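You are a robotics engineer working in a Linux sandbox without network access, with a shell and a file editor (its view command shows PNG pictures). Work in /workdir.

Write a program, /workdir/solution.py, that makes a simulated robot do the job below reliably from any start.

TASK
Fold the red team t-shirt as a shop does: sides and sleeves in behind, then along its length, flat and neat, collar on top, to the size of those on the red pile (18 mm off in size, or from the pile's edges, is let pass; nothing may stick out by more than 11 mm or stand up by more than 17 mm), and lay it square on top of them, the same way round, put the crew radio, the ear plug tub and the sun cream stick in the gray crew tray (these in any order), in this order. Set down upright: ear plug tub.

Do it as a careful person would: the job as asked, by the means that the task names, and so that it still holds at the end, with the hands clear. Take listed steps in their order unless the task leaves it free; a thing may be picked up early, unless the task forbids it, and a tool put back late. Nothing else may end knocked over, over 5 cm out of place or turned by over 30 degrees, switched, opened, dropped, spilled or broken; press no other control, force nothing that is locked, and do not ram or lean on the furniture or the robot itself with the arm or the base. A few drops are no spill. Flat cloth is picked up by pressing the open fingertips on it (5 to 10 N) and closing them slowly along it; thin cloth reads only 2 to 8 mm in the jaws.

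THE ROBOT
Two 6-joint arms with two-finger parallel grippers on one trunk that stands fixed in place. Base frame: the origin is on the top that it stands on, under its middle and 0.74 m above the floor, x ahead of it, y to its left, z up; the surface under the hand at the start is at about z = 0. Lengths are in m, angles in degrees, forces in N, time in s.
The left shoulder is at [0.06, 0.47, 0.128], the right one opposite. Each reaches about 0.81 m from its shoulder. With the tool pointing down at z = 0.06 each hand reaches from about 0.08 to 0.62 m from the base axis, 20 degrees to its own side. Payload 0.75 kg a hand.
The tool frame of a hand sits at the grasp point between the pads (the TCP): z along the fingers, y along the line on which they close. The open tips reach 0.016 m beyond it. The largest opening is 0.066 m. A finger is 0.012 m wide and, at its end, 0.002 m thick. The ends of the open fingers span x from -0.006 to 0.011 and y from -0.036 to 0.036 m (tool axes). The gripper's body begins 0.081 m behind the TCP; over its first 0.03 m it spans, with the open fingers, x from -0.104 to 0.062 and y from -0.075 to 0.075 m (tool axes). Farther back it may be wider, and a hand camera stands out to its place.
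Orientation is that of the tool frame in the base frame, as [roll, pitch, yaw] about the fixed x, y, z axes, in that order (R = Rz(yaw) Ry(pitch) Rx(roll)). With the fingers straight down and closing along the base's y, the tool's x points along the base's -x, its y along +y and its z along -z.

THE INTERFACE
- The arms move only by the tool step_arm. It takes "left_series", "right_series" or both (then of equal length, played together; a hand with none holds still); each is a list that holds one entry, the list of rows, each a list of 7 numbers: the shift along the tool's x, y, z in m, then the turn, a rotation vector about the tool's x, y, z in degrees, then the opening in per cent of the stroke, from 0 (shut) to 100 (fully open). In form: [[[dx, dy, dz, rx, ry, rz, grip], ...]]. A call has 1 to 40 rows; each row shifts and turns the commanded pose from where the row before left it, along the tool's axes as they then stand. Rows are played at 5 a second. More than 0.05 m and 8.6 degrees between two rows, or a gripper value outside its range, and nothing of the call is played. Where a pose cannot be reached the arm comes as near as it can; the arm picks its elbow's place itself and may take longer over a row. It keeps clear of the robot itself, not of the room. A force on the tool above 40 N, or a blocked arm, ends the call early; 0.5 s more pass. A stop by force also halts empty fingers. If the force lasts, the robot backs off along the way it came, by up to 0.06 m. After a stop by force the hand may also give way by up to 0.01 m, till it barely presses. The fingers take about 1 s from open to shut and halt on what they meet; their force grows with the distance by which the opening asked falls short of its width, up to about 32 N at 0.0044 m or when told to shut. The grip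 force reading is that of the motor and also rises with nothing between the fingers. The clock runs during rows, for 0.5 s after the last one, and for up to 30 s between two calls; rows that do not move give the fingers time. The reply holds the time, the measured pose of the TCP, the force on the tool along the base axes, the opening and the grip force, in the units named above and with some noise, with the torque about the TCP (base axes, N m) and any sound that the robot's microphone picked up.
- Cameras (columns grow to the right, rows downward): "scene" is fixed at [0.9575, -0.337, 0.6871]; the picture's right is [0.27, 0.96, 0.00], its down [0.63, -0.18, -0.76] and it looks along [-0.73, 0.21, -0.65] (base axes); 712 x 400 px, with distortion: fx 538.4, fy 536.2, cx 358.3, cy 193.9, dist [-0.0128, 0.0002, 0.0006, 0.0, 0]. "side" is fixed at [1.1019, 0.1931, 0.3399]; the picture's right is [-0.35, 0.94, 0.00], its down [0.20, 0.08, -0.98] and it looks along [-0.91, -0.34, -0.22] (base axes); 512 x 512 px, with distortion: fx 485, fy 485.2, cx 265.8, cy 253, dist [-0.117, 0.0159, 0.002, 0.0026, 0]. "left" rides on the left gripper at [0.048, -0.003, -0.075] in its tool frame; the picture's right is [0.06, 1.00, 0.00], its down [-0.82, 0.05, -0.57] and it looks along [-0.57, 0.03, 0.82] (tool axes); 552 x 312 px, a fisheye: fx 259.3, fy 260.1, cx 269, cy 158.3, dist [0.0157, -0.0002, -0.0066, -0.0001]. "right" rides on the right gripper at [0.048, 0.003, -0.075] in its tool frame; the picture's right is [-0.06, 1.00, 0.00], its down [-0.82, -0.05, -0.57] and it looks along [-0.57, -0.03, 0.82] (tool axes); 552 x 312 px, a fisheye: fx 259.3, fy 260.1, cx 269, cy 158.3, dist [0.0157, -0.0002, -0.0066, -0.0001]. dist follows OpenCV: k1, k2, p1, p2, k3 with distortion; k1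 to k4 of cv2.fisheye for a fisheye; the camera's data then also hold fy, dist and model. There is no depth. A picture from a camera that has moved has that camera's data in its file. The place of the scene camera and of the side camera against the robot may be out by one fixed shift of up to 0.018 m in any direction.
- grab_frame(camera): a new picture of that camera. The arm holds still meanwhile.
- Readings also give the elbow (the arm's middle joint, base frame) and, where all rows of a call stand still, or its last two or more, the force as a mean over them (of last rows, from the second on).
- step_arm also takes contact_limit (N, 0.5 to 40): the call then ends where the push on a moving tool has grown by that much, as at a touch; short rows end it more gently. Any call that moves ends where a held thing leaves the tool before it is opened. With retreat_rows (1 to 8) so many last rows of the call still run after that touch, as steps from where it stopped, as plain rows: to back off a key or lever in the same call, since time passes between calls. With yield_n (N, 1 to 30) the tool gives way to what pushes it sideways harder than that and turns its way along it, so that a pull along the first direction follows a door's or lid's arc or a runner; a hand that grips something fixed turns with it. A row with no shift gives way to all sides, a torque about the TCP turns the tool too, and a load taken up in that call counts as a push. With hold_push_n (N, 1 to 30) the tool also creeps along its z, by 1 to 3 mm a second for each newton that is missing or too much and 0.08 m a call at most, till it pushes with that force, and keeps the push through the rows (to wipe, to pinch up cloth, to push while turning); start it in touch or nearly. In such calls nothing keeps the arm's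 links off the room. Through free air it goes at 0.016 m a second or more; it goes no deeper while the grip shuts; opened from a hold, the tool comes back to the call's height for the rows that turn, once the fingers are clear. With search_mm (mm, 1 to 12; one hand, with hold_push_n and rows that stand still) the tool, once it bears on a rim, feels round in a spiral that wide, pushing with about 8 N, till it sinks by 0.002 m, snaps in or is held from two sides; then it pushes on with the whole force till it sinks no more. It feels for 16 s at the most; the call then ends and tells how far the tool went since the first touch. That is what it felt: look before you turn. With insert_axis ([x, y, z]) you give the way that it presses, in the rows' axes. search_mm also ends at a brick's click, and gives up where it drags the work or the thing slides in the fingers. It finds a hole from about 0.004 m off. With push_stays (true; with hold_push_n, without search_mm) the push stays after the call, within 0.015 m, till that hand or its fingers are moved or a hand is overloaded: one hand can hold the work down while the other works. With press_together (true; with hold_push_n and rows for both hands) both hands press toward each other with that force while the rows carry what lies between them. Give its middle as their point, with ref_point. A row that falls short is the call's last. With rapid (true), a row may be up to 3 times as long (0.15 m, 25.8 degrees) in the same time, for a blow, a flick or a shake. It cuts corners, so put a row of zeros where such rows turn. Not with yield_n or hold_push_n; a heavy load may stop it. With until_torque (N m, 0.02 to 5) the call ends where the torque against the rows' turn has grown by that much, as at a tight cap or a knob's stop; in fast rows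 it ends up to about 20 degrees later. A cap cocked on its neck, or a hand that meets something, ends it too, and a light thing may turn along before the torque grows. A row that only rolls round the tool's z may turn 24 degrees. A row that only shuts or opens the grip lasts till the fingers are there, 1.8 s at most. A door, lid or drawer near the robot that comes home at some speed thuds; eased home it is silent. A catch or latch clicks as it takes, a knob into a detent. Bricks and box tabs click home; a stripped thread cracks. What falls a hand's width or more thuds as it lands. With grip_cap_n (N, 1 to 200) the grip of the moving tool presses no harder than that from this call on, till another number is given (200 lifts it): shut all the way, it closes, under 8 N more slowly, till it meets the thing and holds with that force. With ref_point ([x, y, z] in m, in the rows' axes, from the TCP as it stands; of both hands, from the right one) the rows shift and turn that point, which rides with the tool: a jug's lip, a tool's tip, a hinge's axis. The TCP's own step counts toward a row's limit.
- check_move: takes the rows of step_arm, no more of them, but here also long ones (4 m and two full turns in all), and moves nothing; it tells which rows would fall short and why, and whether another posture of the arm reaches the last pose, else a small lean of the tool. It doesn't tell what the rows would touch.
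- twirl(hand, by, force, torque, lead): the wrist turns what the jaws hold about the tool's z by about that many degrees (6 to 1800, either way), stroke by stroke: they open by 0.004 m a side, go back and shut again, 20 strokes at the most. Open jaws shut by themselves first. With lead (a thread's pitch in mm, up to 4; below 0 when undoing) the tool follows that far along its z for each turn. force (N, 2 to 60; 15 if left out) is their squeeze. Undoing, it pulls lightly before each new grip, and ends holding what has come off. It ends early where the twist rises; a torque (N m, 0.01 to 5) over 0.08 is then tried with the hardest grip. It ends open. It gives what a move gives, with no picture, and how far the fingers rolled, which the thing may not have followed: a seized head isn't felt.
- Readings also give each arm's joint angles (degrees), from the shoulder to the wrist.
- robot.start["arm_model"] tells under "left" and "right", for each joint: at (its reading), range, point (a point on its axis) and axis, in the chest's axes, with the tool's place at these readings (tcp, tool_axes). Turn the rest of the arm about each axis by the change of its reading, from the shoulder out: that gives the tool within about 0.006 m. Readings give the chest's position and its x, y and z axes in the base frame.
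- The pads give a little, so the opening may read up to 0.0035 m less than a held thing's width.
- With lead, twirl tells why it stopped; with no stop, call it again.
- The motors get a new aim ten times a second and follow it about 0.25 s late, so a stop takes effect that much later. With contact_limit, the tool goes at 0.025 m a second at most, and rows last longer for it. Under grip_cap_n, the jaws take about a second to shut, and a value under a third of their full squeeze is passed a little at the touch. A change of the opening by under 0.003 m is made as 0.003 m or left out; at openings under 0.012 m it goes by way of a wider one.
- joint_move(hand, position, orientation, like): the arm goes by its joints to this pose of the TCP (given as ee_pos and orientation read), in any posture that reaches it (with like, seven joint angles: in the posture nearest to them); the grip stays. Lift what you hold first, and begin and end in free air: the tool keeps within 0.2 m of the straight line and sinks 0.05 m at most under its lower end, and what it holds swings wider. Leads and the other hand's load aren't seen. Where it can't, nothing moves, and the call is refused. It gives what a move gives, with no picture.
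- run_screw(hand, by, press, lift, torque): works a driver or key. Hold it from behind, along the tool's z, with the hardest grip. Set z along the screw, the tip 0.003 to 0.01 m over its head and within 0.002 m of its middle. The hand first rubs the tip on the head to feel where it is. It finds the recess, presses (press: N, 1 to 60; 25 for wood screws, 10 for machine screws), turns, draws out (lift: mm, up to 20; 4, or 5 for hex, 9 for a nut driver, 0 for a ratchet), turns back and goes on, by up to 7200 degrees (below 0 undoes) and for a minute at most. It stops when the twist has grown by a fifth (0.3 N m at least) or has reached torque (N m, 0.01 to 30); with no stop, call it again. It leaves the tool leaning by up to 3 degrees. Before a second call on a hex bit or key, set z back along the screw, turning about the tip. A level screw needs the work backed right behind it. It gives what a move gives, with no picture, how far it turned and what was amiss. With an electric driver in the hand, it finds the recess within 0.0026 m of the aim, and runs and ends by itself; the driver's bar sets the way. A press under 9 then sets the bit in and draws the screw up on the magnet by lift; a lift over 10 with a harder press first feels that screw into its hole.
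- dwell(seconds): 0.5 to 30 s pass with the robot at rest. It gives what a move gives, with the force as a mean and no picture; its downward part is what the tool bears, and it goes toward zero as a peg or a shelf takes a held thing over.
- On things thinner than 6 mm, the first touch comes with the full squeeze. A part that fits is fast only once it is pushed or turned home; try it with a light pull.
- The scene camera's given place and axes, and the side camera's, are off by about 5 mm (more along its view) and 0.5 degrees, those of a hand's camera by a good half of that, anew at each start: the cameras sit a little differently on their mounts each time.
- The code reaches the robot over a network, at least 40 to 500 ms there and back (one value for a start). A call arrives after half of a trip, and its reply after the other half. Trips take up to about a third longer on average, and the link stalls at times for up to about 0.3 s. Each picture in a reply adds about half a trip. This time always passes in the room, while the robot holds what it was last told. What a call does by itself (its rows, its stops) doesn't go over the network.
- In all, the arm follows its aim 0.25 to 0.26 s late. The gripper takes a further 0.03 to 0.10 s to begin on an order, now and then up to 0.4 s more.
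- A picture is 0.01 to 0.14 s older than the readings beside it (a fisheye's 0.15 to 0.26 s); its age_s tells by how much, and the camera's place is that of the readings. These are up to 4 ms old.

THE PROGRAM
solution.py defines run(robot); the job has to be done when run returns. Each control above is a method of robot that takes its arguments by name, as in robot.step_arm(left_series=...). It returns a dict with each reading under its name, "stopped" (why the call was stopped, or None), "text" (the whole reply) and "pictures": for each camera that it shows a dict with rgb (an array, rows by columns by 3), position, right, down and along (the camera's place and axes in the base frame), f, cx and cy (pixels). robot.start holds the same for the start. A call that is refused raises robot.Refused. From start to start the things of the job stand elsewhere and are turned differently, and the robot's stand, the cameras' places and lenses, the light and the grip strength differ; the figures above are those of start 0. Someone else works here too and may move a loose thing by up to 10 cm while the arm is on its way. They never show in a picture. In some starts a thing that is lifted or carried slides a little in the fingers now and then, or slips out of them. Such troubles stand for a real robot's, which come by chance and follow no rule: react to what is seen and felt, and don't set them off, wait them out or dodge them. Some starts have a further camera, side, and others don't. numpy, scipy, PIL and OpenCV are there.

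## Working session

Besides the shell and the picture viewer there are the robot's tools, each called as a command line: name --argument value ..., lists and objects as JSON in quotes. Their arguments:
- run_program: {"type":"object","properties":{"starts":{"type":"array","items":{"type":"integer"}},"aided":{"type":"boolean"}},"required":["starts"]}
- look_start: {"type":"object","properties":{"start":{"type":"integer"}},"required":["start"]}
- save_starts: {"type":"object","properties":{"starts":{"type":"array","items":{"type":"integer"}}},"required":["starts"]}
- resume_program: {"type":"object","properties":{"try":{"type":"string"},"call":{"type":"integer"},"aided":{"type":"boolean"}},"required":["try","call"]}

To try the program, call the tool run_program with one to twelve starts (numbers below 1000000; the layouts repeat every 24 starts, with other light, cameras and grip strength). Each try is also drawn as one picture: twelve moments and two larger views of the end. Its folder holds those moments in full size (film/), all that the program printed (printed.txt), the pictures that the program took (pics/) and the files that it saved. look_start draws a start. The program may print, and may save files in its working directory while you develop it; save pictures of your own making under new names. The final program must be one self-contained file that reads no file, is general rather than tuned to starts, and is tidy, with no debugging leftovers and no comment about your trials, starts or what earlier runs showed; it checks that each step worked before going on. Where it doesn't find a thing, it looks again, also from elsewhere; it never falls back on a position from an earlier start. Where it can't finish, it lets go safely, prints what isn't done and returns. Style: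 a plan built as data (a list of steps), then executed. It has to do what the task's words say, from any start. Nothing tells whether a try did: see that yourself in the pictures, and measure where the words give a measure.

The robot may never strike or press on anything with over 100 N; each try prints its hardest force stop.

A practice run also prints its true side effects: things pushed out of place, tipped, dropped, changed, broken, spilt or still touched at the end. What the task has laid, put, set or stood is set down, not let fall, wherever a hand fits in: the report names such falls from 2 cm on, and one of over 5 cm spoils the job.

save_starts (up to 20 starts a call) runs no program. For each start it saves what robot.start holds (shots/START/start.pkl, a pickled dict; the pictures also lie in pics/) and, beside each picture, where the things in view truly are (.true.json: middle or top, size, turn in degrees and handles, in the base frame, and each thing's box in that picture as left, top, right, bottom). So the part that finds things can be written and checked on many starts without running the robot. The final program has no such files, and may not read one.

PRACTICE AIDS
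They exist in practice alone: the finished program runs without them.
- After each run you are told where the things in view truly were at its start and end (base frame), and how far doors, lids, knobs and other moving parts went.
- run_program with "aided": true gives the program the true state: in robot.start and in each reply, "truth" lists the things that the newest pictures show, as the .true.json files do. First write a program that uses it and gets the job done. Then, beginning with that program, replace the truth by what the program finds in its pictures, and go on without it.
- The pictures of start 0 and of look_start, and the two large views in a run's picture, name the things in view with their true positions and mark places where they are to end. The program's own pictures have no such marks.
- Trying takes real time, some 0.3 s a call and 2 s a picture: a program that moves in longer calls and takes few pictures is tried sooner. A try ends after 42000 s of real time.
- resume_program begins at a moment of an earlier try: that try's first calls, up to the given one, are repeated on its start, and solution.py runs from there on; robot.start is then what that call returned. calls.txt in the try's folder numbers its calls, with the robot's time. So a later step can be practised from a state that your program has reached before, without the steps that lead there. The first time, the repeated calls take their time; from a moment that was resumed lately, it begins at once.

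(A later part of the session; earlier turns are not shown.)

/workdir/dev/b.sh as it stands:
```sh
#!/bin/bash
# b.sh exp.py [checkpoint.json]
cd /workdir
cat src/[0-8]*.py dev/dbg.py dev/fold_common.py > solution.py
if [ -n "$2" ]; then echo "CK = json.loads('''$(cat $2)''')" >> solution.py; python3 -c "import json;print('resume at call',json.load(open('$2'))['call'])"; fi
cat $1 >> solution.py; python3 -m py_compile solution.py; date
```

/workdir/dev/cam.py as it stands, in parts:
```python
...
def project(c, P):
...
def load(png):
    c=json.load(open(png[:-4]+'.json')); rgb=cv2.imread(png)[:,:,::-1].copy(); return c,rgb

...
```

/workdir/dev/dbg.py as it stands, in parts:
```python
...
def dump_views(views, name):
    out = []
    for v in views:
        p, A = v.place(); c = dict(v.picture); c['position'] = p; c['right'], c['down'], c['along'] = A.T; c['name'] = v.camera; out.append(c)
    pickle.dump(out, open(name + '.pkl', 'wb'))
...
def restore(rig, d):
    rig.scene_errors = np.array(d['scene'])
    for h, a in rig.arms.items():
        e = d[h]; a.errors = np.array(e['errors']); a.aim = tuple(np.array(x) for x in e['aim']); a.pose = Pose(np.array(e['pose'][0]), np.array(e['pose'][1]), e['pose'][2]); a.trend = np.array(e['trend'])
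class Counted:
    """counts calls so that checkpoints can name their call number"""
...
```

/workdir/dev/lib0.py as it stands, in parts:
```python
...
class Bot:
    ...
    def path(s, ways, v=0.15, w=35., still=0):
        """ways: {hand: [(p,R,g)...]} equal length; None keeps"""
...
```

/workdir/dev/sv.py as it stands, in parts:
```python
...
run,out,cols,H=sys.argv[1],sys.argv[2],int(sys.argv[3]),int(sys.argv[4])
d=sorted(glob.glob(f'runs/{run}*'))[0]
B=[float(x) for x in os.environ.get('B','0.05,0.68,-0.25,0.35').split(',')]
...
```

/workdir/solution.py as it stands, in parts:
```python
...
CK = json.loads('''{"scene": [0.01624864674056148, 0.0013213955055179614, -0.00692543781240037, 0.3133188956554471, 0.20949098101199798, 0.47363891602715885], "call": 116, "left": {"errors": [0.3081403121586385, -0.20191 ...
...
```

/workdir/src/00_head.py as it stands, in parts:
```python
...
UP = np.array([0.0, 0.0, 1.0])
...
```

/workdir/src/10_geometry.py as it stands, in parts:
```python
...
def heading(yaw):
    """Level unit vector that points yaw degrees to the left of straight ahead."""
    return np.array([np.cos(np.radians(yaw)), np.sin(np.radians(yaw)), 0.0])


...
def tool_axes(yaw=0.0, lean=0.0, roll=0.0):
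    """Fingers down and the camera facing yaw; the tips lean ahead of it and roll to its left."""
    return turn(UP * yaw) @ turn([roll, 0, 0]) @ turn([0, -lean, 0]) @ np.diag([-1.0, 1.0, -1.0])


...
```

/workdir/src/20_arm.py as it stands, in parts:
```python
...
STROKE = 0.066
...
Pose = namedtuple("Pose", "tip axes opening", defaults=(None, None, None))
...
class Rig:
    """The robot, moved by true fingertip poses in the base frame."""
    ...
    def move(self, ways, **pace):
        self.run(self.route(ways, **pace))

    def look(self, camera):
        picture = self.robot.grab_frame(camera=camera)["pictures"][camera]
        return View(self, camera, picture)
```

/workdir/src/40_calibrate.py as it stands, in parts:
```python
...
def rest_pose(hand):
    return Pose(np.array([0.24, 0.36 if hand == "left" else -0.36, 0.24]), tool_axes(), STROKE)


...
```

View /workdir/view/a.png

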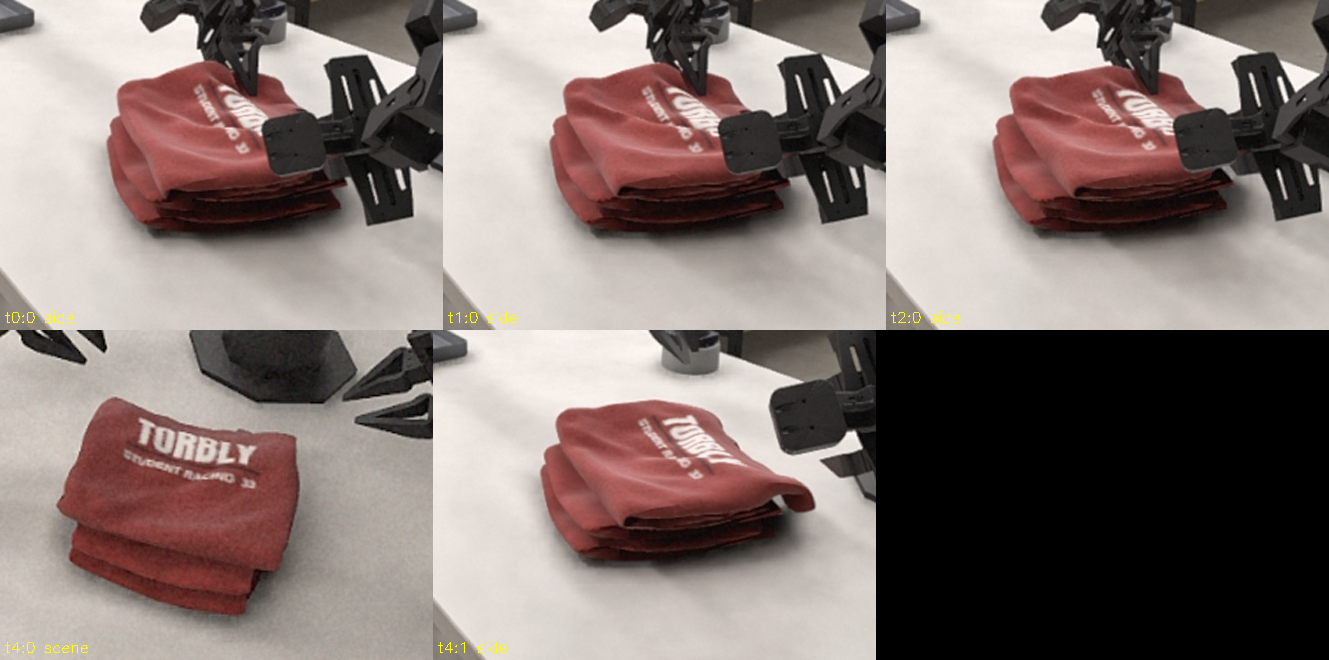

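```bash
cd /workdir
cat >> dev/fold_common.py <<'E'

def profile(rig, tag, x, y, z=0.0, hand='left', yaws=(-90,)):
    vs = []
    for yaw in yaws:
        p = np.array([x, y, z + 0.026]) - 0.165 * heading(yaw)
        rig.move({hand: [Pose(p + 0.10 * UP - 0.02 * heading(yaw), tool_axes(yaw, 52), STROKE), Pose(p)]}, speed=0.22, rest=2)
        v = rig.look(hand); v.picture['rgb'] = v.picture['rgb']; vs.append(v)
        rig.move({hand: [Pose(p + 0.10 * UP - 0.02 * heading(yaw))]}, speed=0.22)
    dump_views(vs, tag)
E
cat > dev/pv.py <<'E'
import sys, glob, pickle, cv2, numpy as np
sys.path.insert(0,'dev'); from cam import *
# pv.py run:tag:i ... : profile on the vertical plane .165+.09 ahead of the camera, with a mm scale
ims=[]
for it in sys.argv[1:]:
    run,tag,i=it.split(':'); c=pickle.load(open(sorted(glob.glob(f'runs/{run}*'))[0]+f'/{tag}.pkl','rb'))[int(i)]
    f=np.array(c['along'])*[1,1,0]; f/=np.linalg.norm(f); r=np.cross(f,[0,0,1]); o=np.array(c['position'])*[1,1,0]+0.19*f
    a,z=np.meshgrid(np.arange(-.17,.17,.0003),np.arange(c['position'][2]+.045,c['position'][2]-.06,-.0003))
    P=project(c,(o+a[...,None]*r+z[...,None]*np.array([0,0,1])).reshape(-1,3)).reshape(*a.shape,2).astype(np.float32)
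    im=cv2.remap(c['rgb'],P[...,0],P[...,1],cv2.INTER_CUBIC); im=np.clip(255*(im/255.)**0.7,0,255).astype(np.uint8)[:,:,::-1].copy()
    for h in np.arange(0,.1,.01):
        y=int((z[0,0]-h)/.0003); cv2.line(im,(0,y),(40,y),(0,255,255),1); cv2.line(im,(im.shape[1]-40,y),(im.shape[1],y),(0,255,255),1); cv2.putText(im,'%d'%round(h*1e3),(42,y+4),0,.4,(0,255,255),1)
    cv2.putText(im,it+' cam z %.3f'%c['position'][2],(90,14),0,.5,(255,0,0),1); ims.append(im)
cv2.imwrite('view/a.png',np.vstack(ims))
E
cat > dev/e30.py <<'E'
def run(robot):
    rig = Rig(Counted(robot, CK['call'])); restore(rig, CK)
    profile(rig, 'p', 0.475, 0.012, yaws=(-90, -50))
    rig.move({'left': [rest_pose('left')]}, speed=0.22)
    profile(rig, 'q', 0.475, 0.012, hand='right', yaws=(45,))
E
dev/b.sh dev/e30.py runs/015_start15/ck_f.json
```

```text
resume at call 97
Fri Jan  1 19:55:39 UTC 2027
```

resume_program --try "015_start15" --call 97 --aided true

```text
start 15: the program ran to its end; ended at 183 s after 10 calls; force stops 0; side effects: none; picture: runs/038_start15/film.png
truly, at the start (base frame, m): red team t-shirt middle [0.371, 0.05, 0.002], its own corners (two of the hem, then the upper outer ends) [[0.631, -0.132, 0.002], [0.631, 0.232, 0.003], [0.244, 0.324, 0.003], [0.244, -0.224, 0.003]], the middle of its top edge [0.147, 0.05, 0.002], 100% lying open; crew radio middle [0.566, -0.198, 0.015], turned 71.0 degrees; gray crew tray top [0.385, -0.35, 0.004], turned 90.0 degrees; ear plug tub middle [0.586, -0.372, 0.023], turned 115.0 degrees; sun cream stick middle [0.516, -0.395, 0.035], turned 90.0 degrees; folded team t-shirt middle [0.414, 0.472, 0.031], turned 95.0 degrees; folded team t-shirt middle [0.414, 0.466, 0.01], turned 92.0 degrees; gray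 crew tray middle [0.385, -0.35, 0.015], turned 90.0 degrees
truly, at the end (base frame, m): red team t-shirt middle [0.479, 0.012, 0.012], its own corners (two of the hem, then the upper outer ends) [[0.419, -0.053, 0.001], [0.412, 0.067, 0.001], [0.415, -0.002, 0.015], [0.434, 0.036, 0.012]], the middle of its top edge [0.352, 0.016, 0.002], 32% lying open; crew radio middle [0.566, -0.198, 0.015], turned 71.0 degrees; gray crew tray top [0.385, -0.35, 0.004], turned 90.0 degrees; ear plug tub middle [0.586, -0.372, 0.023], turned 115.0 degrees; sun cream stick middle [0.516, -0.395, 0.035], turned 90.0 degrees; gray crew tray middle [0.385, -0.35, 0.015], turned 90.0 degrees; folded team t-shirt middle [0.414, 0.472, 0.031], turned 95.0 degrees; folded team t-shirt middle [0.414, 0.466, 0.01], turned 92.0 degrees
```

```bash
cd /workdir && R=$(ls runs | tail -1 | cut -c1-3); rm view/a.png; python3 dev/pv.py $R:p:0 $R:p:1 $R:q:0
```

```text
(no output)
```

View /workdir/view/a.png

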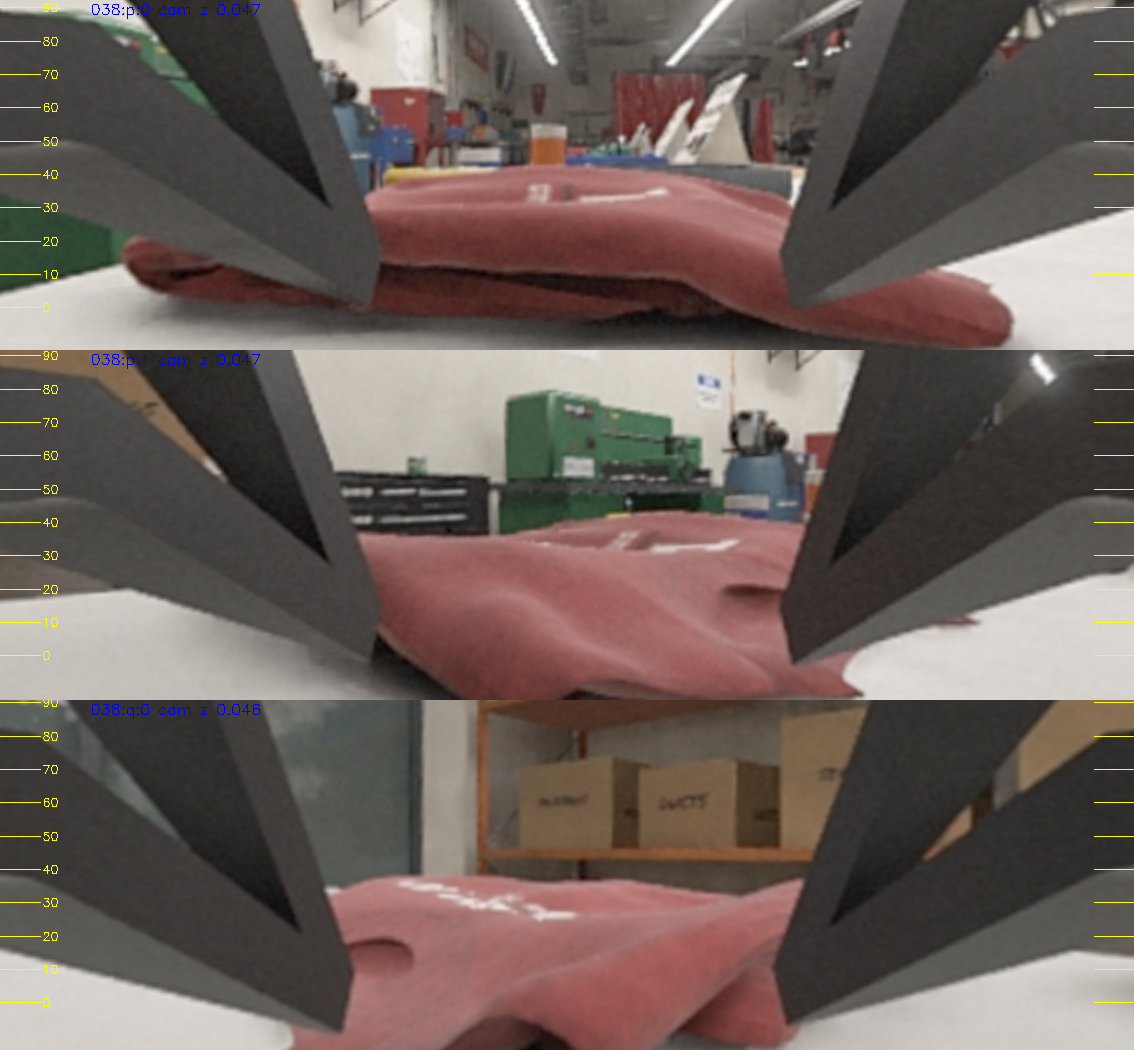

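```bash
cd /workdir
cat > dev/pileo.py <<'E'
import sys, glob, pickle, cv2, numpy as np
sys.path.insert(0,'dev'); from cam import *
ims=[]
for run,tag,i,F,z in (('029','p0',1,(.414,.472,5),.033),('029','p1',1,(.341,.268,8),.033),('031','p1',1,(.367,.284,-22),.033),('031','p2',0,(.232,-.011,0),.015)):
    c=pickle.load(open(sorted(glob.glob(f'runs/{run}*'))[0]+f'/{tag}.pkl','rb'))[i]
    a=np.radians(F[2]); u=np.array([np.cos(a),np.sin(a),0]); v=np.array([-u[1],u[0],0]); r=.0007
    V,U=np.meshgrid(np.arange(-.15,.15,r),np.arange(-.16,.16,r))
    P=project(c,(np.array([F[0],F[1],z])+U[...,None]*u+V[...,None]*v).reshape(-1,3)).reshape(*U.shape,2).astype(np.float32)
    im=cv2.remap(c['rgb'],P[...,0],P[...,1],cv2.INTER_CUBIC)[:,:,::-1].copy()
    q=lambda uu,vv:(int((vv+.15)/r),int((uu+.16)/r))
    cv2.rectangle(im,q(-.122,-.1075),q(.122,.1075),(0,255,0),1); ims.append(im); print(np.round(c['position'],3))
cv2.imwrite('view/a.png',np.hstack(ims))
E
python3 dev/pileo.py
```

```text
[0.27  0.469 0.365]
[0.154 0.303 0.365]
[0.226 0.276 0.364]
[0.115 0.004 0.364]
```

View /workdir/view/a.png

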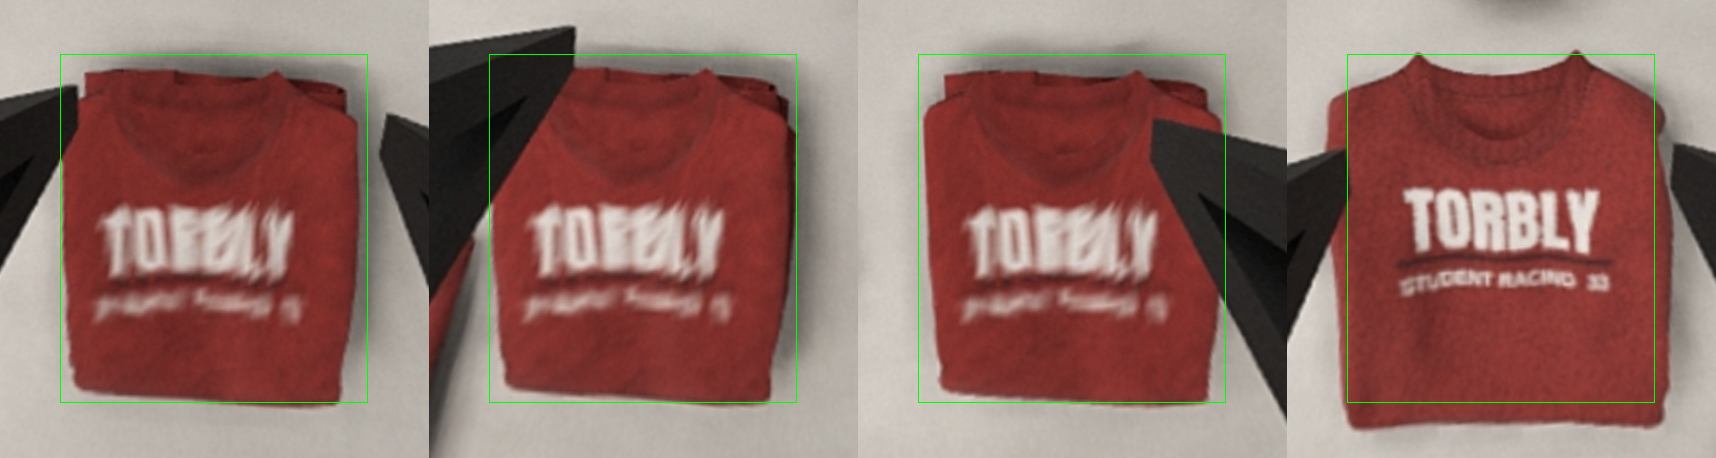

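```bash
cd /workdir; ls; ls src dev runs 2>/dev/null | head -150
```

```text
__pycache__
dev
pics
runs
shots
solution.py
src
start0
view
dev:
a1.py
a2.py
a3.pkl
a3.py
a4.py
a5.py
a6.py
a7.py
a8.py
b.sh
cam.py
dbg.py
e1.py
e10.py
e11.py
e12.py
e13.py
e14.py
e15.py
e16.py
e17.py
e18.py
e19.py
e2.py
e20.py
e21.py
e22.py
e23.py
e24.py
e25.py
e26.py
e27.py
e28.py
e29.py
e3.py
e30.py
e4.py
e5.py
e6.py
e7.py
e8.py
e9.py
feas.py
fold_common.py
go.sh
kin.py
lib0.py
mont.py
pileo.py
pv.py
sv.py
truth.py
two.py

runs:
003_start19
004_start19
005_start15
005_start6
006_start15
007_start10
007_start15
007_start2
008_start15
008_start2
009_start15
010_start15
011_start15
012_start15
013_start15
014_start15
015_start15
016_start15
017_start15
018_start15
019_start15
020_start15
021_start15
022_start15
023_start15
024_start15
025_start15
026_start15
027_start15
028_start15
029_start15
030_start15
031_start15
032_start15
033_start15
034_start15
035_start15
036_start15
037_start15
038_start15

src:
00_head.py
10_geometry.py
20_arm.py
30_vision.py
40_calibrate.py
```

```bash
cd /workdir; cat src/00_head.py src/10_geometry.py src/20_arm.py
```

```text
"""Fold the team t-shirt, lay it on the pile and put the crew's things in the tray."""
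from collections import namedtuple
from dataclasses import dataclass

import cv2
import numpy as np
from scipy import ndimage
from scipy.spatial.transform import Rotation

HANDS = ("left", "right")
UP = np.array([0.0, 0.0, 1.0])


class Failed(Exception):
    """A step did not work."""


# ---------------------------------------------------------------- geometry

def turn(vector):
    """Rotation matrix of a rotation vector in degrees."""
    return cv2.Rodrigues(np.radians(np.asarray(vector, float)))[0]


def turn_of(matrix):
    """Rotation vector in degrees of a rotation matrix."""
    return Rotation.from_matrix(matrix).as_rotvec(degrees=True)


def heading(yaw):
    """Level unit vector that points yaw degrees to the left of straight ahead."""
    return np.array([np.cos(np.radians(yaw)), np.sin(np.radians(yaw)), 0.0])


def unit(vector):
    return vector / (np.linalg.norm(vector, axis=-1, keepdims=True) + 1e-12)


def tool_axes(yaw=0.0, lean=0.0, roll=0.0):
    """Fingers down and the camera facing yaw; the tips lean ahead of it and roll to its left."""
    return turn(UP * yaw) @ turn([roll, 0, 0]) @ turn([0, -lean, 0]) @ np.diag([-1.0, 1.0, -1.0])


@dataclass
class Frame:
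    """A place and a direction on the table: u runs along yaw, v to its left."""
    x: float
    y: float
    yaw: float

    def at(self, u, v, z=0.0):
        return np.array([self.x, self.y, z]) + u * heading(self.yaw) + v * heading(self.yaw + 90)

    def to_table(self, points):
        return np.asarray(points) @ turn(UP * self.yaw)[:2, :2].T + [self.x, self.y]

    def to_own(self, points):
        return (np.asarray(points)[..., :2] - [self.x, self.y]) @ turn(UP * self.yaw)[:2, :2]


def nearest_side(points, polygon):
    """For each point the index of the polygon's nearest side and the distance to it."""
    sides = np.roll(polygon, -1, 0) - polygon
    offsets = points[:, None] - polygon[None]
    along = np.clip((offsets * sides).sum(-1) / (sides ** 2).sum(-1), 0, 1)
    distances = np.linalg.norm(offsets - along[..., None] * sides, axis=-1)
    return distances.argmin(1), distances.min(1)


def robust_fit(residuals_for, start, spread, scales):
    """Gauss-Newton fit with a Cauchy loss, held to start by a prior of the given spread.

    residuals_for(x) pairs up the data at x and returns the residual function for these pairs.
    """
    x, spread = np.array(start, float), np.asarray(spread, float)
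    for scale in scales:
        residuals = residuals_for(x)
        r = residuals(x)
        jacobian = np.stack([(residuals(x + step) - r) * 1e3 for step in np.diag(spread * 1e-3)], 1)
        weighted = jacobian.T / (1 + (r / scale) ** 2) / max(scale, 1.0) ** 2
        x -= spread * np.linalg.solve(weighted @ jacobian + np.eye(len(x)), weighted @ r + (x - start) / spread)
    return x, residuals_for(x)(x)


# ---------------------------------------------------------------- arms

UPPER_ARM, ELBOW_OFFSET, FOREARM, HAND = 0.306, 11.31, 0.300, 0.200
TIP = 0.016                     # fingertips beyond the TCP
STROKE = 0.066
WRIST_REACH = 0.590             # from the shoulder, short of a stretched arm
ROW_TIME, ROW_SHIFT, ROW_TURN, ROWS_PER_CALL = 0.2, 0.049, 8.4, 40

# Where a hand is to be: the point between the fingertips, the tool's axes, the opening.
Pose = namedtuple("Pose", "tip axes opening", defaults=(None, None, None))


class Arm:
    """One arm: its kinematics, the errors of its readings, and the sag and friction of its joints."""

    # Joint offsets (degrees), shift of the base, shift and turn of the camera on its mount.
    ERROR_SPREAD = np.array([0.7, 0.4, 0.5, 2, 2, 4, 0.005, 0.002, 0.002, 0.002, 0.002, 0.002, 0.3, 0.3, 0.3])

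    def __init__(self, name):
        self.name = name
        self.side = 1 if name == "left" else -1
        self.shoulder = np.array([0.06, 0.47 * self.side, 0.128])
        self.errors = np.zeros(len(self.ERROR_SPREAD))
        self.aim = None             # the TCP pose that the robot was last told
        self.pose = None            # the true pose that this aim is meant to give
        self.trend = np.zeros(6)    # the way in which each joint last moved, -1 to 1

    def forward(self, q):
        """TCP and tool axes for joint angles in degrees."""
        waist = turn(UP * q[0])
        forearm = waist @ turn([0, q[1] + q[2], 0])
        axes = forearm @ turn(UP * q[3]) @ turn([0, q[4], 0]) @ turn(UP * q[5])
        upper = waist @ turn([0, q[1] + ELBOW_OFFSET, 0])
        return self.shoulder + UPPER_ARM * upper[:, 2] + FOREARM * forearm[:, 2] + HAND * axes[:, 2], axes

    def inverse(self, tcp, axes):
        wrist = tcp - HAND * axes[:, 2] - self.shoulder
        bend = np.arccos(np.clip((wrist @ wrist - UPPER_ARM ** 2 - FOREARM ** 2) / (2 * UPPER_ARM * FOREARM), -1, 1))
        upper = (np.arctan2(np.hypot(*wrist[:2]), wrist[2])
                 - np.arctan2(FOREARM * np.sin(bend), UPPER_ARM + FOREARM * np.cos(bend)))
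        waist, upper, bend = np.degrees([np.arctan2(wrist[1], wrist[0]), upper, bend])
        m = (turn(UP * waist) @ turn([0, upper + bend, 0])).T @ axes
        wrist_angles = np.arctan2(m[1, 2], m[0, 2]), np.arccos(np.clip(m[2, 2], -1, 1)), np.arctan2(m[2, 1], -m[2, 0])
        return np.array([waist, upper - ELBOW_OFFSET, bend + ELBOW_OFFSET, *np.degrees(wrist_angles)])

    def read(self, reply):
        """TCP and tool axes as the motors tell them."""
        return (np.array(reply[self.name + "_ee_pos"]),
                Rotation.from_euler("xyz", reply[self.name + "_orientation"], degrees=True).as_matrix())

    def true_tcp(self, q, errors=None):
        errors = self.errors if errors is None else errors
        tcp, axes = self.forward(q + errors[:6])
        return tcp + errors[6:9], axes

    def true_pose(self, reply):
        tcp, axes = self.true_tcp(self.inverse(*self.read(reply)))
        return Pose(tcp + TIP * axes[:, 2], axes, reply[self.name + "_width"])

    def joints_for(self, pose):
        return self.inverse(pose.tip - TIP * pose.axes[:, 2] - self.errors[6:9], pose.axes) - self.errors[:6]

    def stretch(self, tip, axes):
        return np.linalg.norm(tip - (TIP + HAND) * axes[:, 2] - self.errors[6:9] - self.shoulder)

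    def within_reach(self, pose):
        """The pose, tilted about the fingertips just as far as it takes to reach it."""
        axes, outward = pose.axes, unit(pose.tip - self.shoulder)
        for _ in range(360):
            if self.stretch(pose.tip, axes) <= WRIST_REACH:
                return pose._replace(axes=axes)
            axes = turn(0.25 * unit(np.cross(axes[:, 2], outward))) @ axes
        raise Failed(f"the {self.name} hand cannot reach {np.round(pose.tip, 2)}")

    def aim_for(self, q):
        """The TCP pose to command so that the joints come to rest at q despite sag and friction."""
        upper, forearm = np.sin(np.radians([q[1] + ELBOW_OFFSET, q[1] + q[2]]))
        direction = self.forward(q)[1][:, 2]
        ahead, aside = direction @ heading(q[0]), direction @ heading(q[0] + 90)
        sag = np.array([0, 0.16 + 0.8 * upper + 0.63 * forearm + 0.18 * ahead, 0.28 * forearm + 0.2 * ahead,
                        -0.45 * aside * forearm, 0, 0])
        friction = np.array([0.07, 0.12 + 0.5 * abs(sag[1]), 0.28 + 0.3 * abs(sag[2]), 0.13, 0.18, 0.14])
        return self.forward(q - sag + friction * self.trend)

    def row_to(self, pose, stride=1):
        """The step_arm row that leads to pose; the arm's state is carried on to it."""
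        q = self.joints_for(pose)
        self.trend = np.clip(self.trend + (q - self.joints_for(self.pose)) / 0.1, -1, 1)
        tcp, axes = self.aim_for(q)
        shift, rotation = self.aim[1].T @ (tcp - self.aim[0]), turn_of(self.aim[1].T @ axes)
        shift *= min(1.0, stride * ROW_SHIFT / (np.linalg.norm(shift) + 1e-12))
        rotation *= min(1.0, stride * ROW_TURN / (np.linalg.norm(rotation) + 1e-12))
        self.aim, self.pose = (self.aim[0] + self.aim[1] @ shift, self.aim[1] @ turn(rotation)), pose
        return [float(value) for value in (*shift, *rotation, np.clip(100 * pose.opening / STROKE, 0, 100))]


def between(a, b, share):
    return Pose(a.tip + share * (b.tip - a.tip), a.axes @ turn(share * turn_of(a.axes.T @ b.axes)), b.opening)


class Rig:
    """The robot, moved by true fingertip poses in the base frame."""

    def __init__(self, robot):
        self.robot = robot
        self.reply = robot.start
        self.arms = {name: Arm(name) for name in HANDS}
        self.scene_errors = np.zeros(6)
        for arm in self.arms.values():
            self.resume_from_reading(arm)

    def resume_from_reading(self, arm):
        opening = arm.pose.opening if arm.pose else self.width(arm.name)
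        arm.trend = np.zeros(6)
        arm.aim = arm.aim_for(arm.inverse(*arm.read(self.reply)))
        arm.pose = arm.true_pose(self.reply)._replace(opening=opening)

    def where(self, hand):
        return self.arms[hand].true_pose(self.reply)

    def width(self, hand):
        return self.reply[hand + "_width"]

    def jump(self, hand, pose):
        """Go through free air by the joints, which also makes the commanded pose known exactly."""
        arm = self.arms[hand]
        tcp, axes = arm.forward(arm.joints_for(pose))
        angles = Rotation.from_matrix(axes).as_euler("xyz", degrees=True)
        self.reply = self.robot.joint_move(hand=hand, position=tcp.tolist(), orientation=angles.tolist())
        arm.aim, arm.pose, arm.trend = (tcp, axes), pose._replace(opening=arm.pose.opening), np.zeros(6)
        if self.reply["stopped"]:
            self.resume_from_reading(arm)
            raise Failed(f"the {hand} arm was stopped: {self.reply['stopped']}")

    def route(self, ways, speed=0.15, turn_speed=35.0, rest=0, start=None):
        """One pose a row for each hand, straight from way point to way point, the hands in step.

        What a way point leaves out stays as it was.
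        """
        rows = {hand: [start[hand][-1] if start else self.arms[hand].pose] for hand in ways}
        for points in zip(*ways.values()):
            legs = {hand: (rows[hand][-1], Pose(*(old if new is None else new
                                                  for old, new in zip(rows[hand][-1], point))))
                    for hand, point in zip(ways, points)}
            seconds = max(max(np.linalg.norm(b.tip - a.tip) / speed,
                              np.linalg.norm(turn_of(a.axes.T @ b.axes)) / turn_speed) for a, b in legs.values())
            count = max(1, int(np.ceil(seconds / ROW_TIME - 0.01)))
            for hand, (a, b) in legs.items():
                rows[hand] += [between(a, b, (i + 1) / count) for i in range(count)]
        return {hand: (start[hand] if start else []) + poses[1:] + poses[-1:] * rest for hand, poses in rows.items()}

    def play(self, rows, **options):
        """Play one pose a row. Returns why the robot stopped, or None."""
        rows = {hand: [self.arms[hand].within_reach(pose) for pose in poses] for hand, poses in rows.items()}
        for first in range(0, len(next(iter(rows.values()))), ROWS_PER_CALL):
            series = {hand + "_series": [[self.arms[hand].row_to(pose, 3 if options.get("rapid") else 1)
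                                          for pose in poses[first:first + ROWS_PER_CALL]]]
                      for hand, poses in rows.items()}
            self.reply = self.robot.step_arm(**series, **options)
            stopped = self.reply["stopped"] or ("out of reach" if "out of reach" in self.reply["text"] else None)
            if stopped:
                for hand in rows:
                    self.resume_from_reading(self.arms[hand])
                return stopped
        return None

    def run(self, rows, **options):
        stopped = self.play(rows, **options)
        if stopped:
            raise Failed(f"the move ended early: {stopped}")

    def move(self, ways, **pace):
        self.run(self.route(ways, **pace))

    def look(self, camera):
        picture = self.robot.grab_frame(camera=camera)["pictures"][camera]
        return View(self, camera, picture)
```

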